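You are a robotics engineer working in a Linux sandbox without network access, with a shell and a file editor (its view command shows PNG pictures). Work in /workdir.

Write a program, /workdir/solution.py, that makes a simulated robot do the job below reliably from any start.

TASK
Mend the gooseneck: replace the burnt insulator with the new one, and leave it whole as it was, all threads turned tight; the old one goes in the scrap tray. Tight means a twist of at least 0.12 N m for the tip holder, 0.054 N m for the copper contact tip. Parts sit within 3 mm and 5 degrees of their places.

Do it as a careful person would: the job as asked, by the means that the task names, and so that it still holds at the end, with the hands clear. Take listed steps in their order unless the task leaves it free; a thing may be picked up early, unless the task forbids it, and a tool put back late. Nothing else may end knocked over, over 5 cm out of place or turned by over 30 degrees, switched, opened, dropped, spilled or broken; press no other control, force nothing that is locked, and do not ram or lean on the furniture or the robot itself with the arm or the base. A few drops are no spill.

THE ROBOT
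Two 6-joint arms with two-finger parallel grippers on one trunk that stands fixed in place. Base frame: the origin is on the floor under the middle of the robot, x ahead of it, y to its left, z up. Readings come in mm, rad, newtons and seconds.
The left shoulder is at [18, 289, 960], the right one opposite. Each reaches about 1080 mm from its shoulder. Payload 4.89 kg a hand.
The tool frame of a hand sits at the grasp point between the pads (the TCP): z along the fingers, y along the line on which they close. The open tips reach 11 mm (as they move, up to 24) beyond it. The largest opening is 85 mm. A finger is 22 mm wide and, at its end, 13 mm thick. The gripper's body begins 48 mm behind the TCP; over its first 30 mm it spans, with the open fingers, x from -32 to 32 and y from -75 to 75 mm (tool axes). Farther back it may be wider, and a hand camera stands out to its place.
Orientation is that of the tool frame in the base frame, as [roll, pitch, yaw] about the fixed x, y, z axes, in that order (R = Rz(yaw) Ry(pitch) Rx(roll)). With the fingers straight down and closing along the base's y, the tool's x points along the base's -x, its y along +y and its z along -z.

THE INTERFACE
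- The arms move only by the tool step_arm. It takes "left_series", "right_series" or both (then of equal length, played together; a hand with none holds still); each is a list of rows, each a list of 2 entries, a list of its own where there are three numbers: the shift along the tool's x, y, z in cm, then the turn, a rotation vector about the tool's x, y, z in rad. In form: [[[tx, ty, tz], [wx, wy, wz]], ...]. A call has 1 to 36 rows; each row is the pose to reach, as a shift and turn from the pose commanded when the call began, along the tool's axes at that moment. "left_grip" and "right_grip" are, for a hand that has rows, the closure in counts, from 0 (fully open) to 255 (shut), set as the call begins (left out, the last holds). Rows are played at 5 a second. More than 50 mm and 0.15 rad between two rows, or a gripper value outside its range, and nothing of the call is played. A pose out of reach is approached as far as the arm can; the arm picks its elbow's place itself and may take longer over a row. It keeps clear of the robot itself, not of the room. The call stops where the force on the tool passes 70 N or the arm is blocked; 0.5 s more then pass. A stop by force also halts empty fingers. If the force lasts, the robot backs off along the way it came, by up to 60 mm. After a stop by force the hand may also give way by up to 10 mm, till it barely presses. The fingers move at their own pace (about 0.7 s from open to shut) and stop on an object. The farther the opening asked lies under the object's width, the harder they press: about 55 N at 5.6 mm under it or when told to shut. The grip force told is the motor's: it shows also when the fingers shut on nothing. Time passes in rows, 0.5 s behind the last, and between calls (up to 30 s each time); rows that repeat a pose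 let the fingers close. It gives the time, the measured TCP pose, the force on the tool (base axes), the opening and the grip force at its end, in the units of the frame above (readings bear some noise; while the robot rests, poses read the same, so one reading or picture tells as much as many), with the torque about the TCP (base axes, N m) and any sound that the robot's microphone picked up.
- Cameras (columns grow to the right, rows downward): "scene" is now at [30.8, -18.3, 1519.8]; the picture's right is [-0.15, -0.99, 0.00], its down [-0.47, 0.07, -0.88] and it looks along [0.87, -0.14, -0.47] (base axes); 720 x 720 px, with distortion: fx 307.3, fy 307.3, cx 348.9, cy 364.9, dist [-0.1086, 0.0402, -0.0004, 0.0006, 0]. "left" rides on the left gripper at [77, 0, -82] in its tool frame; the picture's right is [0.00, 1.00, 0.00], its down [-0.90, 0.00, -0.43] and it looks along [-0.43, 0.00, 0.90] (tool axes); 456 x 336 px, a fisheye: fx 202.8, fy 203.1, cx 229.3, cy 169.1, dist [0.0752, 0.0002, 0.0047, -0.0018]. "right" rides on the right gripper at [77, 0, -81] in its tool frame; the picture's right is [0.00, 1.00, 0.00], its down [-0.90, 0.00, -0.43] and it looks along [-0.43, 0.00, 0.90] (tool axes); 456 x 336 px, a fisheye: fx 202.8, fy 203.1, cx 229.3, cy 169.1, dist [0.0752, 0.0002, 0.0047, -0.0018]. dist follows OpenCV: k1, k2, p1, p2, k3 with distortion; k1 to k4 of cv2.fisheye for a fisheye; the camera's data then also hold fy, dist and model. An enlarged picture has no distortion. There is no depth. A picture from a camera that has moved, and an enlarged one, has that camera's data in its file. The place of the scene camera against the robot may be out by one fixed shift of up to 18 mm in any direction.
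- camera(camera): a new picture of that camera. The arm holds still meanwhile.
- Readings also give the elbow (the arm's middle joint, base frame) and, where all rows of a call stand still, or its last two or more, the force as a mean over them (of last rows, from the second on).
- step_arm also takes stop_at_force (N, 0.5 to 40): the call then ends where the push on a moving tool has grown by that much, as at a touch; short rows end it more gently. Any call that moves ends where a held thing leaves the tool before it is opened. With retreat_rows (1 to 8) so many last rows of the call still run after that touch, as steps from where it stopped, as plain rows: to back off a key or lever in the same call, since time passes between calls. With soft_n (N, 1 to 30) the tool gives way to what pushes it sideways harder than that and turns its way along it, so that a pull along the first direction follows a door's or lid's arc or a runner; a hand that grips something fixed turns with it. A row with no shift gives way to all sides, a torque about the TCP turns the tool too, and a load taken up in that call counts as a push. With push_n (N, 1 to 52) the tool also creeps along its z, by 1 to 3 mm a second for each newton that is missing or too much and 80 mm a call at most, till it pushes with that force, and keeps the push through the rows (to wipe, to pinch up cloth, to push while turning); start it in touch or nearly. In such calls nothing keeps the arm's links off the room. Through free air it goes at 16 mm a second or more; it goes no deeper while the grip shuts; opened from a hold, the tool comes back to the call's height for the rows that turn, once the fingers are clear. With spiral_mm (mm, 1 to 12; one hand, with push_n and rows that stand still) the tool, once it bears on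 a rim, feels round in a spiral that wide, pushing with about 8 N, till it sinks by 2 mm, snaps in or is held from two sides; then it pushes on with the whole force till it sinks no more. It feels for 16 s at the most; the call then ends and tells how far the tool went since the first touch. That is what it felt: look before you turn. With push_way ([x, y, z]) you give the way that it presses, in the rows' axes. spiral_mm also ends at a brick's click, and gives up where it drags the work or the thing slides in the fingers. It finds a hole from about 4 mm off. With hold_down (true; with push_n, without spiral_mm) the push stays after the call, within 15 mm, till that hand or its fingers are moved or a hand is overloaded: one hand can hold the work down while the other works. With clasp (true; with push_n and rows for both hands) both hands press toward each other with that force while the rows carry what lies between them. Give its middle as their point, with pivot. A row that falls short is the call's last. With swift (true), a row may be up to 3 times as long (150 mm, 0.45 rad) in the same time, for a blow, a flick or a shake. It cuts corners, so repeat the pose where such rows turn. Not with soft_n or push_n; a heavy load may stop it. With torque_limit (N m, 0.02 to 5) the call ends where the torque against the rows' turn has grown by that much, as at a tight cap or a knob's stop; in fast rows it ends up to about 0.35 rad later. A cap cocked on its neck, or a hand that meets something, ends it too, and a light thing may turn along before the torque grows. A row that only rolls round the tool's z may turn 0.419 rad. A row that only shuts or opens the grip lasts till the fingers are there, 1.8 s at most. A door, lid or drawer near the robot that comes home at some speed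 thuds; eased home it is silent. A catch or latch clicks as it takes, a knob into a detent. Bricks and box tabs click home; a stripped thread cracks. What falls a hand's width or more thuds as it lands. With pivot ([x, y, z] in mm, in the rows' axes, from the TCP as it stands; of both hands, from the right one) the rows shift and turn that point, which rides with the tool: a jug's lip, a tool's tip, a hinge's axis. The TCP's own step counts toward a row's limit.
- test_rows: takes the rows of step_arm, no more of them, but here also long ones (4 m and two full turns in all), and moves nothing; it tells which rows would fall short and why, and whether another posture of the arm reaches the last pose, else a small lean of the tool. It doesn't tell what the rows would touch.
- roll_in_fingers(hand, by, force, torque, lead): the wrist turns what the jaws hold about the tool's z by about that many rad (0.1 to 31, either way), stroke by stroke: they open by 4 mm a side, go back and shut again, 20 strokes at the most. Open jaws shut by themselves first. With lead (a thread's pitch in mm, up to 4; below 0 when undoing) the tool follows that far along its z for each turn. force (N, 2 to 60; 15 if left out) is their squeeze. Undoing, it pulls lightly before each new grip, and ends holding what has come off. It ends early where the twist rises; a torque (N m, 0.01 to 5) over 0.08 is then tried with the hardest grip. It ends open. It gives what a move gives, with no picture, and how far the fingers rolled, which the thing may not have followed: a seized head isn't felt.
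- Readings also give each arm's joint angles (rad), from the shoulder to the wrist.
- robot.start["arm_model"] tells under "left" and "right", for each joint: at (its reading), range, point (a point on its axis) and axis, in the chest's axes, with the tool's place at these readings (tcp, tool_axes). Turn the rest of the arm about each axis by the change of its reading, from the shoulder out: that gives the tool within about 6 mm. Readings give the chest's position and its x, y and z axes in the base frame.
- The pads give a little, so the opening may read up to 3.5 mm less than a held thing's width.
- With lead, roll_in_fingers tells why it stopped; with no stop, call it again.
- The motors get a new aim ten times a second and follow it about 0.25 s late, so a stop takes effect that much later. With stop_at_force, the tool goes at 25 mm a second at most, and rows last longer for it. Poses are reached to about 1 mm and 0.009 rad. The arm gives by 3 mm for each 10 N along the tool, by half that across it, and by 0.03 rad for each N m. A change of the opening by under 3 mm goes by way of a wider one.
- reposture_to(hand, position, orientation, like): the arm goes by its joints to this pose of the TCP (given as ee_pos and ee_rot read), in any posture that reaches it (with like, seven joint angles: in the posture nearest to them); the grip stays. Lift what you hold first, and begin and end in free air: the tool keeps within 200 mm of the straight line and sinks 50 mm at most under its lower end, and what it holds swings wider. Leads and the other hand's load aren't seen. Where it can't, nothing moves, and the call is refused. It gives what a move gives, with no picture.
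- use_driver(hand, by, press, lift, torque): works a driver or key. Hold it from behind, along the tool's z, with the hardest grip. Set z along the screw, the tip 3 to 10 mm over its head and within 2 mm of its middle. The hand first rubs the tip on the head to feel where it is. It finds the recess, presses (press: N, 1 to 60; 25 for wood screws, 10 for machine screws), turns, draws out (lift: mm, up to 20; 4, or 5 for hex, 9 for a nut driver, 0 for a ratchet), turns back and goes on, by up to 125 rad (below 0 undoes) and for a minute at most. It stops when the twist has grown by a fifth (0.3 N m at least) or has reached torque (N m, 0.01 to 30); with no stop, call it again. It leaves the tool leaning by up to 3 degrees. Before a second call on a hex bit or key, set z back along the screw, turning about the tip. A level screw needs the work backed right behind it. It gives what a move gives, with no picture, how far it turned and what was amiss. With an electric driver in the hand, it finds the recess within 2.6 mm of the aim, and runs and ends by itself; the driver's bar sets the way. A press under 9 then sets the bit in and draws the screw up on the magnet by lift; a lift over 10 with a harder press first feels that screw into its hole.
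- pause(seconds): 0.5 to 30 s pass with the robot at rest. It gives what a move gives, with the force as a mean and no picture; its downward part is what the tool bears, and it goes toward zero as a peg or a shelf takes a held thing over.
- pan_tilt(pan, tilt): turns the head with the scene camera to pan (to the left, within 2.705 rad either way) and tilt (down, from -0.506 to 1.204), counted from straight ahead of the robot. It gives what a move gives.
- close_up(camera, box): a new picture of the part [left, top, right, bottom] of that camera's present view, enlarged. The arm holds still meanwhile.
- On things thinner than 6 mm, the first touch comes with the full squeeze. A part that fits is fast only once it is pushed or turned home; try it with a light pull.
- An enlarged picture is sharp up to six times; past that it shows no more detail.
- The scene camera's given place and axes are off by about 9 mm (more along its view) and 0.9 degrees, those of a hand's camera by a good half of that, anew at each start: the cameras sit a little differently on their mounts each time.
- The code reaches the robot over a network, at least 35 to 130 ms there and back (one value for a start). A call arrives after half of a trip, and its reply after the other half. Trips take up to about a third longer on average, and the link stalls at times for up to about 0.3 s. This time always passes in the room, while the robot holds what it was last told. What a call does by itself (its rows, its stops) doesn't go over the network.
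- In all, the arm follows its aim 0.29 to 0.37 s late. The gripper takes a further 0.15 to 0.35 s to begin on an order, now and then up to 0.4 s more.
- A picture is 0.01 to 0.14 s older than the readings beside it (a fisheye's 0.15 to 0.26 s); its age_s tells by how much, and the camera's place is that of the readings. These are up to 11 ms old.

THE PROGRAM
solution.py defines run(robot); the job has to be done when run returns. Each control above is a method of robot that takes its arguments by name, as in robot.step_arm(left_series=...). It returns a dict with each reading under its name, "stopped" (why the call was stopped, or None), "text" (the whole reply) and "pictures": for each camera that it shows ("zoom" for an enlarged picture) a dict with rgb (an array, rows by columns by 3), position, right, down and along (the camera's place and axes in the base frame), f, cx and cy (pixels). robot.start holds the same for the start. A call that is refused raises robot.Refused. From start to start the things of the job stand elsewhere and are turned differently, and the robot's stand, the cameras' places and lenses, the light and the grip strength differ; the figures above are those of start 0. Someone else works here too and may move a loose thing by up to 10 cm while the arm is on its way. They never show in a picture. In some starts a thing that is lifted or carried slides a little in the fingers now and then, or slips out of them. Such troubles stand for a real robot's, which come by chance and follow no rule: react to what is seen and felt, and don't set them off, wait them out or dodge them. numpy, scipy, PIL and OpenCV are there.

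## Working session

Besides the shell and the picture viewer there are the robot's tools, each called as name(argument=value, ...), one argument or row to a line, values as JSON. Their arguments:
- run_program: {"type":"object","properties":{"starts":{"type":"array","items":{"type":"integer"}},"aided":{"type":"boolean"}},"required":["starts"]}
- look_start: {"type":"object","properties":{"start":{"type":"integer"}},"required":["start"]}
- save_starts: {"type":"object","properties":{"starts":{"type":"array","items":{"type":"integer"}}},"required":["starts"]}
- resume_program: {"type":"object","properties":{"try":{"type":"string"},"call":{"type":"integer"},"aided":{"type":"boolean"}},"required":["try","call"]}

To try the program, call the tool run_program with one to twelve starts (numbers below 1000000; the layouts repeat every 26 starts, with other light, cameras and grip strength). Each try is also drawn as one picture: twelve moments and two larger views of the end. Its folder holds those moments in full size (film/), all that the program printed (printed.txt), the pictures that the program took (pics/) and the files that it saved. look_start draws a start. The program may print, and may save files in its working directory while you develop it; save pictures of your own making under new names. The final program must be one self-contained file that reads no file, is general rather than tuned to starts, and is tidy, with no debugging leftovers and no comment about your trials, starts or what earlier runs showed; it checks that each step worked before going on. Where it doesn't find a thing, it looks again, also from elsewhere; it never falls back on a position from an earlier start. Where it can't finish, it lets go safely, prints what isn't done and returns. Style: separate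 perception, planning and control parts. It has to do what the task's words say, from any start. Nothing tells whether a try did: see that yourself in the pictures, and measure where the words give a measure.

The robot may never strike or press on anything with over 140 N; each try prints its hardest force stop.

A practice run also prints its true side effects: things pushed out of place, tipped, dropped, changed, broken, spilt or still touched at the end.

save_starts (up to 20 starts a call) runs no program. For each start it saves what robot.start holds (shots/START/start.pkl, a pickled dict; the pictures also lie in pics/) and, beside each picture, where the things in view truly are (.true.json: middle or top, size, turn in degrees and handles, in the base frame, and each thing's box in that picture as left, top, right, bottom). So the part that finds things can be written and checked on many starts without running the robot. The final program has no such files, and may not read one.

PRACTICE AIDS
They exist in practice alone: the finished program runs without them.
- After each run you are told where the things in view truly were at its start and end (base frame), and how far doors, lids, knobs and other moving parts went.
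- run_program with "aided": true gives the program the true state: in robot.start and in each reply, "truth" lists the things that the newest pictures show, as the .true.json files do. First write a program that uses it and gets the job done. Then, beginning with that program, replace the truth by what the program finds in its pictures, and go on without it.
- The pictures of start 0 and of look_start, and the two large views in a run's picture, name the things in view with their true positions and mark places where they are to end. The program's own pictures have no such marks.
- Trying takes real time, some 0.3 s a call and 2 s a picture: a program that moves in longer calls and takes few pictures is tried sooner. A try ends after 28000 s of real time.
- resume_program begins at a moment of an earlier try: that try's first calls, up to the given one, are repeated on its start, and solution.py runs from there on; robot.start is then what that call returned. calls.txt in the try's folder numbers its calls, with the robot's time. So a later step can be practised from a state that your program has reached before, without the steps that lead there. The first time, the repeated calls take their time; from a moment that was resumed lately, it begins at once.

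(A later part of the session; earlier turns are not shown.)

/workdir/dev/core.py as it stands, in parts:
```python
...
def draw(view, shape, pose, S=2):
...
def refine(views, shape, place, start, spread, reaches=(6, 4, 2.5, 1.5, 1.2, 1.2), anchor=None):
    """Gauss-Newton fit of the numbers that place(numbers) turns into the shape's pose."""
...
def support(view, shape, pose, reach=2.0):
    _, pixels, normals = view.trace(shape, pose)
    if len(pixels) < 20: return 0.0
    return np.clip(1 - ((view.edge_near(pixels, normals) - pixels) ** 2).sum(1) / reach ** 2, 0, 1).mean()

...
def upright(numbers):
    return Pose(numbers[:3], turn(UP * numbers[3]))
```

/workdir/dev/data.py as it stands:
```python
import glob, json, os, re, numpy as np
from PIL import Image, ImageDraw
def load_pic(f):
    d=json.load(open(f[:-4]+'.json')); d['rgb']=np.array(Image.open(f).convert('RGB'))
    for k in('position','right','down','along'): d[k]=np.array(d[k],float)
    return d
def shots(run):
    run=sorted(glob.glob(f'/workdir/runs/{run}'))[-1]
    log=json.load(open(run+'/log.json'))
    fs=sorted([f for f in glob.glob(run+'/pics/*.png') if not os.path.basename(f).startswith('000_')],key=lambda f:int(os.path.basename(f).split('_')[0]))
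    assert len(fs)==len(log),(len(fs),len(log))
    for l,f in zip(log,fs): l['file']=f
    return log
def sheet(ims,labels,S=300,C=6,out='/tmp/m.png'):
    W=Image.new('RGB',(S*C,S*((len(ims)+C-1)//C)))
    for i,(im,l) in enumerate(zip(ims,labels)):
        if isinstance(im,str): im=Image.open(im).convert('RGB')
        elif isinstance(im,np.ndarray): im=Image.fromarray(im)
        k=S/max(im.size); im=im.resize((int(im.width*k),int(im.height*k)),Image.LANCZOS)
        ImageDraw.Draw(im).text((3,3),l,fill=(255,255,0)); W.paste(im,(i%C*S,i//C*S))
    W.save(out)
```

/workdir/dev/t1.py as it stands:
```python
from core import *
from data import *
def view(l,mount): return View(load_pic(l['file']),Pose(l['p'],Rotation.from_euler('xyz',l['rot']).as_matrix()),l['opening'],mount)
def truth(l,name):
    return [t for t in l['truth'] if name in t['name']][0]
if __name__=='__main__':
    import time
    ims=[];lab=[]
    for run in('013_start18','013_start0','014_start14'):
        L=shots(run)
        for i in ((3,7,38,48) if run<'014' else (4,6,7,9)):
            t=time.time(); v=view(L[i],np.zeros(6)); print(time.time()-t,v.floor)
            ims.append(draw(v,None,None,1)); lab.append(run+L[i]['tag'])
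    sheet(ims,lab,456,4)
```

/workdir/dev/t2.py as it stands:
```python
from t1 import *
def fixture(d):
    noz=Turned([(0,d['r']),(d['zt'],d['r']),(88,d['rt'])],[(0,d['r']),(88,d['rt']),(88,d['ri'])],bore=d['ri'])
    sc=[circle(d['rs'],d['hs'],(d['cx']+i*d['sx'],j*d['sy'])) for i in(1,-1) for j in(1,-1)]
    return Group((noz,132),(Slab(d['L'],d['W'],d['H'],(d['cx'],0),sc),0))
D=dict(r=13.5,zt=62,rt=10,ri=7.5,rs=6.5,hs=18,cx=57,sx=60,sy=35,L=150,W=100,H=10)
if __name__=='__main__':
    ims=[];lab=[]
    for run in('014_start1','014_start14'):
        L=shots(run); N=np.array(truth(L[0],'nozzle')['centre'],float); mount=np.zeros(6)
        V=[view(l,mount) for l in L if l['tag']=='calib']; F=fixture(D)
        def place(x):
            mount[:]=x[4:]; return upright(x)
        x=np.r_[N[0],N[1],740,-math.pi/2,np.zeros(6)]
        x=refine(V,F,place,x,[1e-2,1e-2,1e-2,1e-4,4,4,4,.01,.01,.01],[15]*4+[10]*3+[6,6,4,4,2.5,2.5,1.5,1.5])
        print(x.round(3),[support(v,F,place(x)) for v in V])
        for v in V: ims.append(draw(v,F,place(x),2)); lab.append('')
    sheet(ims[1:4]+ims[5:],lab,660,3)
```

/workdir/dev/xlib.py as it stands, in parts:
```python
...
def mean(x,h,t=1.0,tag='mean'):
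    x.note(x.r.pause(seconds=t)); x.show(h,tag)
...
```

View /tmp/m.png

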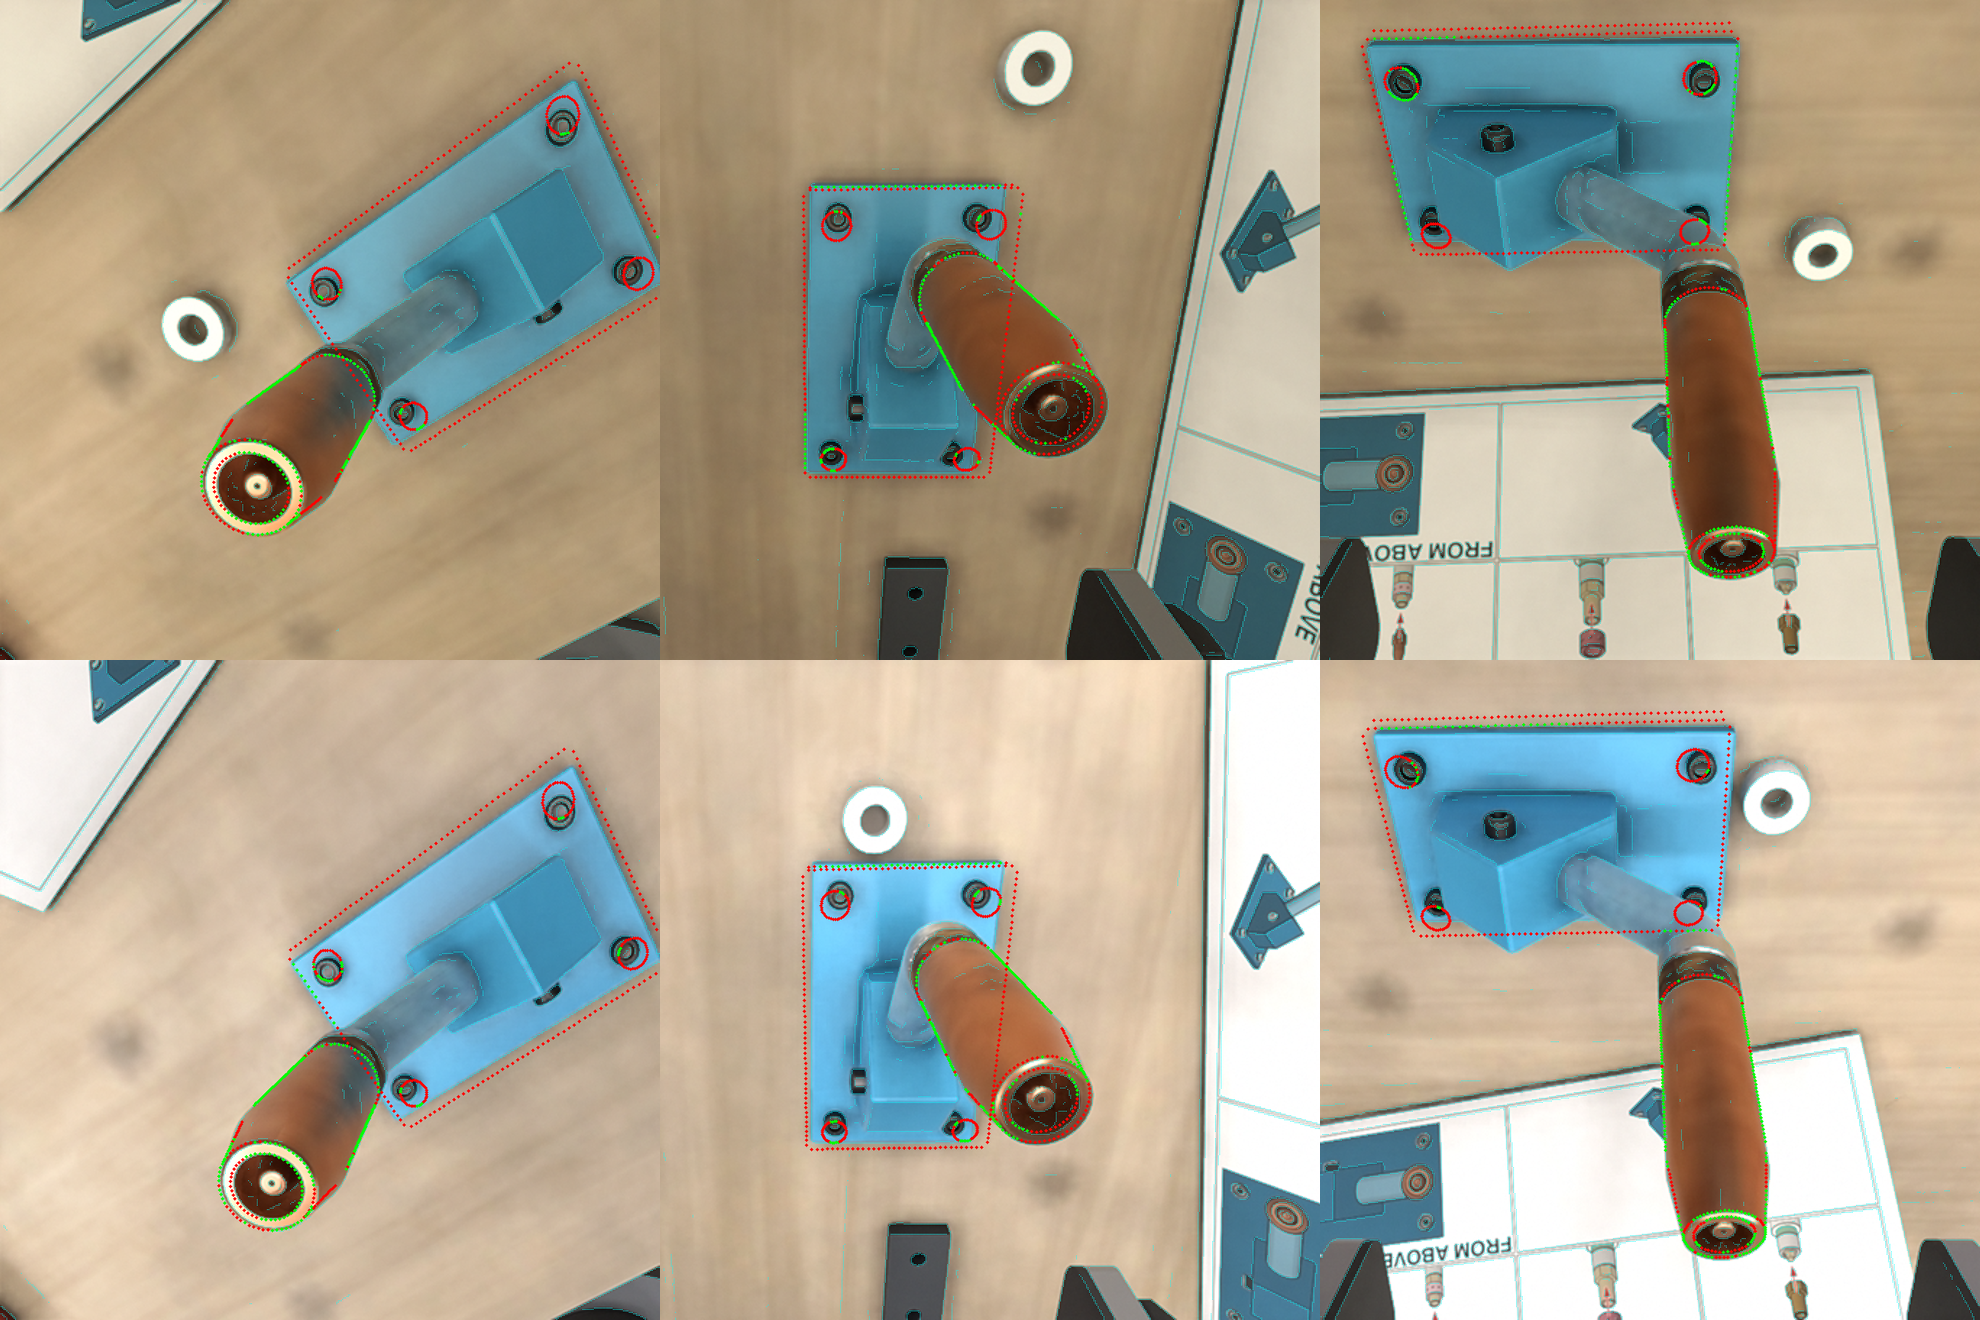

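```bash
cd /workdir/dev; cat > t3.py <<'E'
from t2 import *
np.set_printoptions(precision=3,suppress=True,linewidth=160)
D.update(W=90,L=150,sy=33,sx=62,zt=66,ri=7,cx=56)
S=[]
for run in('014_start1','014_start14','014_start9','014_start12','013_start18','013_start0'):
    L=shots(run); N=np.array(truth(L[0],'nozzle')['centre'],float); mount=np.zeros(6)
    V=[view(l,mount) for l in L if l['tag']=='calib'][-5:]
    S.append(dict(run=run,V=V,mount=mount,x=np.r_[N[0],N[1],740,-math.pi/2,np.zeros(6)]))
def refit(reaches,free=False):
    F=fixture(D)
    for s in S:
        def place(x):
            s['mount'][:]=x[4:]; return upright(x)
        x=refine(s['V'],F,place,s['x'],[5,5,5,.05,4,4,4,.01,.01,.01] if free else [1e-2,1e-2,1e-2,1e-4,4,4,4,.01,.01,.01],reaches,anchor=np.r_[s['x'][:4],np.zeros(6)])
        if free: print(s['run'],x[:4]-s['x'][:4],x[4:],np.array([support(v,F,place(x)) for v in s['V']]))
        else: s['x'][4:]=x[4:]
def total(reach):
    F=fixture(D); return np.mean([support(v,F,upright(s['x']),reach) for s in S for v in s['V']])
for it,(reach,st) in enumerate([(10,2),(6,1.5),(4,1),(3,.5),(2,.4),(2,.2),(1.5,.1),(1.5,.1)]):
    refit([15]*4+[10]*3+[6,6] if it==0 else [reach,reach,reach/2,reach/2])
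    best=total(reach)
    for k in D:
        step=st*(0.3 if k in('r','rt','ri','rs') else 1)
        for sg in(1,-1):
            while True:
                D[k]+=sg*step; t=total(reach)
                if t>best: best=t
                else: D[k]-=sg*step; break
    print(reach,best,{k:round(v,2) for k,v in D.items()},flush=True)
refit([2,1.5,1.2,1.2,1.2],True)
F=fixture(D); sheet([draw(v,F,upright(s['x'])) for s in S[:2] for v in s['V'][1:]],['']*6,660,3)
E
time python t3.py
```

```text
10 0.9244792892950247 {'r': 13.5, 'zt': 66, 'rt': 10.0, 'ri': 7.6, 'rs': 3.5, 'hs': 16, 'cx': 56, 'sx': 62, 'sy': 33, 'L': 150, 'W': 90, 'H': 8}
6 0.8782935013440236 {'r': 13.5, 'zt': 69.0, 'rt': 10.0, 'ri': 7.15, 'rs': 4.4, 'hs': 14.5, 'cx': 56.0, 'sx': 62.0, 'sy': 33.0, 'L': 150.0, 'W': 90.0, 'H': 8.0}
4 0.8334280615625344 {'r': 13.5, 'zt': 69.0, 'rt': 10.0, 'ri': 7.15, 'rs': 5.0, 'hs': 13.5, 'cx': 55.0, 'sx': 62.0, 'sy': 33.0, 'L': 149.0, 'W': 90.0, 'H': 8.0}
3 0.8033216253316494 {'r': 13.5, 'zt': 69.0, 'rt': 10.0, 'ri': 7.3, 'rs': 5.3, 'hs': 12.5, 'cx': 55.0, 'sx': 62.0, 'sy': 33.0, 'L': 149.0, 'W': 89.5, 'H': 7.5}
2 0.6993854129391719 {'r': 13.5, 'zt': 68.6, 'rt': 10.0, 'ri': 7.3, 'rs': 5.54, 'hs': 12.1, 'cx': 55.0, 'sx': 61.6, 'sy': 33.0, 'L': 149.0, 'W': 89.5, 'H': 7.1}
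2 0.7079116487479367 {'r': 13.5, 'zt': 67.8, 'rt': 10.0, 'ri': 7.24, 'rs': 5.72, 'hs': 12.1, 'cx': 55.2, 'sx': 61.6, 'sy': 32.8, 'L': 149.2, 'W': 89.5, 'H': 6.7}
1.5 0.6126602385599489 {'r': 13.53, 'zt': 68.0, 'rt': 10.0, 'ri': 7.24, 'rs': 5.72, 'hs': 12.1, 'cx': 55.2, 'sx': 61.7, 'sy': 32.6, 'L': 149.3, 'W': 89.6, 'H': 6.5}
1.5 0.615070528245045 {'r': 13.53, 'zt': 68.1, 'rt': 10.0, 'ri': 7.24, 'rs': 5.72, 'hs': 12.4, 'cx': 55.2, 'sx': 61.7, 'sy': 32.6, 'L': 149.4, 'W': 89.7, 'H': 6.2}
014_start1 [-0.447  0.328  1.539  0.006] [-2.881  1.258  0.105  0.007  0.    -0.003] [0.861 0.78  0.782 0.7  ]
014_start14 [-0.111  0.455  0.633  0.001] [-2.169 -6.431 -6.924  0.002 -0.005  0.001] [0.847 0.81  0.763 0.682]
014_start9 [-0.477 -0.255 -1.365  0.007] [ 2.768  3.013 -1.918  0.005 -0.001 -0.003] [0.823 0.739 0.768 0.691]
014_start12 [ 0.329 -0.118 -1.216 -0.004] [-1.96   3.518  4.942 -0.001  0.    -0.001] [0.83  0.757 0.773 0.668]
013_start18 [ 0.425 -0.073  0.668 -0.005] [-2.579 -1.973  2.137 -0.005  0.004  0.004] [0.793 0.785 0.664 0.613 0.667]
013_start0 [ 0.227 -0.701  0.964 -0.005] [ 3.395 -5.105 16.63   0.001  0.     0.007] [0.758 0.773 0.664 0.673 0.678]
real	1m1.926s
user	1m0.791s
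sys	0m1.271s
```

View /tmp/m.png

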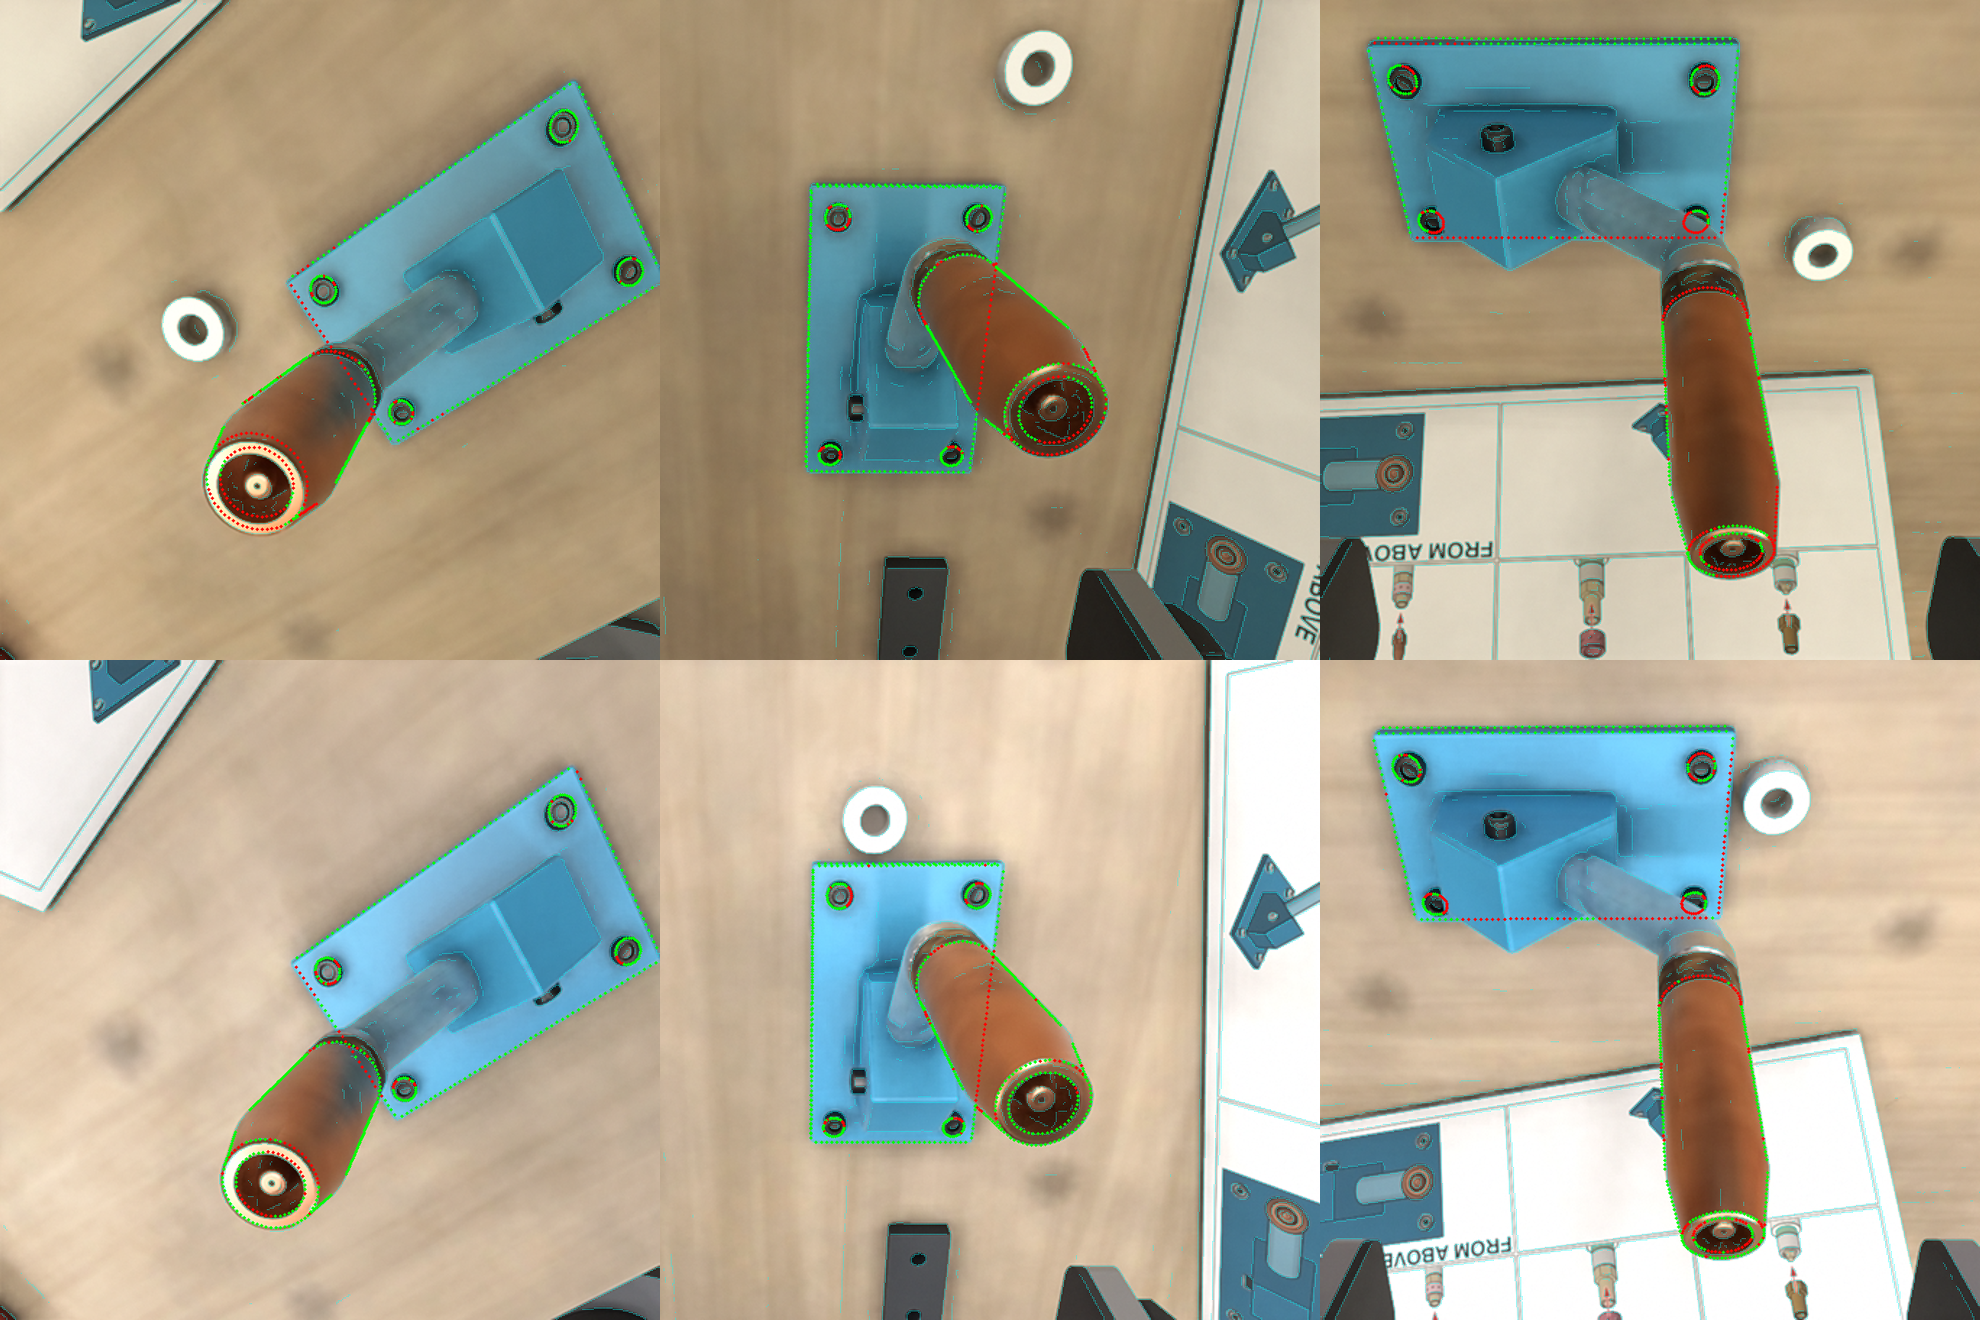

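```bash
cd /workdir/dev; cat > t4.py <<'E'
from t2 import *
import core,glob
np.set_printoptions(precision=3,suppress=True,linewidth=160)
D.update({'r': 13.5, 'zt': 68., 'rt': 10.0, 'ri': 7.2, 'rs': 5.7, 'hs': 12.4, 'cx': 55., 'sx': 61.8, 'sy': 32.8, 'L': 149.6, 'W': 89.7, 'H': 6.2})
F=fixture(D)
for run in sorted(glob.glob('/workdir/runs/01[34]*')):
    run=run.split('/')[-1]
    L=shots(run); N=np.array(truth(L[0],'nozzle')['centre'],float); mount=np.zeros(6)
    V=[view(l,mount) for l in L if l['tag']=='calib'][-5:]; f0=[v.focal.copy() for v in V]
    def place(x):
        mount[:]=x[4:10]
        for v,f in zip(V,f0): v.focal=f*(1+x[10])
        return upright(x)
    x0=np.r_[N[0],N[1],740,-math.pi/2,np.zeros(7)]
    x=refine(V,F,place,x0,[1e-2,1e-2,1e-2,1e-4,4,4,8,.01,.01,.01,1e-6],[15]*4+[10]*3+[6,6,4])
    x=refine(V,F,place,x,[5,5,5,.05,4,4,8,.01,.01,.01,1e-6],[4,3,2,2,1.5,1.2,1.2,1.2,1.2],anchor=x0); s1=np.mean([support(v,F,place(x)) for v in V])
    y=refine(V,F,place,x,[5,5,5,.05,4,4,8,.01,.01,.01,1e-2],[2,2,1.5,1.2,1.2,1.2,1.2],anchor=x0); s2=np.mean([support(v,F,place(y)) for v in V])
    print(run,(x-x0)[:7],round(s1,3),'|',(y-x0)[:3],round(y[10],4),round(s2,3))
E
time python t4.py; sed -n 1,12p ../runs/013_start18/calls.txt | cut -c1-250
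```

```text
013_start0 [ 0.171 -0.823  0.988 -0.004  3.241 -4.886 16.65 ] 0.706 | [ 0.231 -0.865  0.866] -0.0022 0.708
013_start15 [-0.257 -0.573  1.239  0.003 -4.833  1.619 -7.827] 0.69 | [-0.269 -0.567  1.276] 0.0007 0.689
013_start16 [-0.018 -0.191  4.676  0.007  4.823  6.983  6.024] 0.661 | [-0.084 -0.123  4.807] 0.003 0.669
013_start18 [ 0.423 -0.208  0.547 -0.005 -2.664 -1.829  2.233] 0.692 | [ 0.403 -0.193  0.615] 0.0014 0.693
013_start2 [-0.087 -0.507  1.737  0.002 -1.901 -0.442  3.309] 0.691 | [-0.033 -0.536  1.58 ] -0.0021 0.691
013_start20 [-0.005 -0.021  1.22  -0.001  2.687  1.611  9.103] 0.674 | [ 0.089 -0.068  0.83 ] -0.0033 0.681
013_start21 [  0.207  -0.715   0.816  -0.005   5.527  -0.656 -12.438] 0.559 | [ 0.168 -0.686  0.806] -0.0055 0.563
013_start23 [-0.882  0.068  0.244  0.008 -2.358  2.161 -2.449] 0.65 | [-0.924  0.109  0.282] 0.002 0.651
013_start3 [-0.306  0.203  2.112  0.002 -8.094  0.442 -6.634] 0.709 | [-0.262  0.135  2.157] -0.0023 0.711
013_start5 [ 0.877 -1.105  0.624 -0.006  0.837  1.588  0.507] 0.689 | [ 0.862 -1.084  0.706] 0.0023 0.692
013_start7 [  0.335  -0.92    0.489  -0.004   0.705  -1.673 -11.202] 0.717 | [ 0.332 -0.92   0.501] 0.0006 0.717
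013_start8 [-0.866  0.393  0.877  0.004 -0.985 -2.498  2.782] 0.7 | [-0.803  0.314  0.731] -0.0058 0.704
014_start1 [-0.446  0.237  1.65   0.005 -2.881  1.334  0.054] 0.78 | [-0.488  0.222  1.527] -0.0032 0.779
014_start11 [-0.471 -0.182  0.348  0.002 -1.091  5.974  3.349] 0.783 | [-0.501 -0.195  0.078] -0.0024 0.783
014_start12 [ 0.306 -0.209 -1.24  -0.004 -2.008  3.617  5.052] 0.755 | [ 0.289 -0.218 -1.295] -0.0015 0.756
014_start13 [-0.205  0.872  2.045  0.032 -6.13  -1.29  -2.932] 0.415 | [0.178 0.863 1.713] 0.0166 0.472
014_start14 [-0.105  0.379  0.88  -0.    -2.103 -6.341 -7.105] 0.782 | [-0.172  0.35   0.682] -0.0045 0.782
014_start24 [-0.365  0.217 -3.282  0.009 -7.105 -4.996  1.671] 0.718 | [-0.37   0.216 -3.283] -0.0004 0.719
014_start9 [-0.482 -0.377 -2.433  0.006  2.847  2.622 -0.936] 0.75 | [-0.549 -0.414 -2.777] -0.0041 0.753
1 2.4 s step_arm
2 2.6 s camera
3 2.7 s close_up
4 4.9 s step_arm
5 5.1 s camera
6 5.2 s close_up
7 8.6 s step_arm
8 8.8 s camera
9 8.9 s close_up
10 14.1 s step_arm
11 15.5 s step_arm
12 15.7 s camera
real	0m52.737s
user	0m51.474s
sys	0m1.170s
```

```bash
cd /workdir/dev; cat > t5.py <<'E'
from t2 import *
import core,glob,pickle
np.set_printoptions(precision=3,suppress=True,linewidth=160)
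D.update({'r': 13.5, 'zt': 68., 'rt': 10.0, 'ri': 7.2, 'rs': 5.7, 'hs': 12.4, 'cx': 55., 'sx': 61.8, 'sy': 32.8, 'L': 149.6, 'W': 89.7, 'H': 6.2})
F=fixture(D); M={}
for run in sorted(glob.glob('/workdir/runs/01[34]*')):
    run=run.split('/')[-1]
    L=shots(run); N=np.array(truth(L[0],'nozzle')['centre'],float); mount=np.zeros(6)
    V=[view(l,mount) for l in L if l['tag'] in('calib','neck nozzle') or l['tag']=='survey' and 'zoom' in l['file']]
    def place(x):
        mount[:]=x[4:10]
        return upright(x)
    x0=np.r_[N[0],N[1],740,-math.pi/2,np.zeros(6)]
    x=refine(V,F,place,x0,[1e-2,1e-2,1e-2,1e-4,4,4,8,.01,.01,.01],[25]*4+[15]*4+[10]*3+[6,6,4,3,2,2,1.5,1.2,1.2]); M[run]=x[4:].copy()
    x=refine(V,F,place,x,[5,5,5,.05,4,4,8,.01,.01,.01],[4,3,2,2,1.5,1.2,1.2,1.2,1.2],anchor=x0); s1=np.mean([support(v,F,place(x)) for v in V])
    print(run,(x-x0)[:7],round(s1,3))
pickle.dump(M,open('mounts.pkl','wb'))
E
python t5.py; python - <<'E'
import sys; sys.path.insert(0,'/workdir/dev')
from data import *
ims=[];lab=[]
for run in ('014_start1','014_start11','014_start14','014_start9','014_start12','014_start24','014_start13'):
    for l in shots(run):
        if l['tag'] in('found copper','found holder'): ims.append(l['file']); lab.append(run+l['tag'])
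L=shots('013_start18')
for i in (72,64,70,62,18,29): ims.append(L[i]['file']); lab.append(L[i]['tag'])
sheet(ims,lab,400,5)
E
```

```text
013_start0 [ 0.065 -0.612 -0.19  -0.001  2.935 -5.374 17.51 ] 0.671
013_start15 [-0.058 -0.679  0.559  0.    -4.654  1.359 -7.521] 0.662
013_start16 [ 0.158 -0.156  0.187  0.005  4.877  5.093  9.834] 0.634
013_start18 [ 0.289 -0.007  0.459 -0.001 -3.019 -1.771  2.264] 0.669
013_start2 [-0.005 -0.539 -0.761 -0.001 -1.896 -1.616  5.518] 0.67
013_start20 [ 0.136  0.018 -1.344 -0.002  2.776  0.539 11.122] 0.649
013_start21 [ -0.031  -0.265   0.567   0.001   5.676  -4.796 -12.664] 0.663
013_start23 [-0.309 -0.426  0.31  -0.002 -1.343  2.171 -2.747] 0.623
013_start3 [-0.048  0.018 -1.318 -0.003 -7.89  -0.99  -3.82 ] 0.69
013_start5 [ 0.428 -0.61  -1.406  0.005 -0.048  0.936  2.341] 0.659
013_start7 [  0.125  -0.643   2.354   0.001   0.301  -0.854 -12.952] 0.682
013_start8 [-0.529  0.243 -0.775 -0.002 -0.61  -3.291  3.857] 0.686
014_start1 [-0.294  0.084  1.484 -0.001 -2.299  1.104  0.033] 0.76
014_start11 [-0.344 -0.271  0.176 -0.002 -0.816  5.776  3.287] 0.739
014_start12 [ 0.276 -0.115 -1.128 -0.002 -2.25   3.617  4.894] 0.734
014_start13 [ 0.376 -0.129  4.178  0.003 -5.446 -8.028 -3.104] 0.683
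014_start14 [-0.01   0.316  0.75  -0.003 -1.698 -6.508 -7.155] 0.753
014_start24 [-0.107 -0.021 -3.794  0.001 -6.382 -5.483  1.703] 0.684
014_start9 [-0.358 -0.463 -2.465  0.002  3.131  2.428 -1.159] 0.722
```

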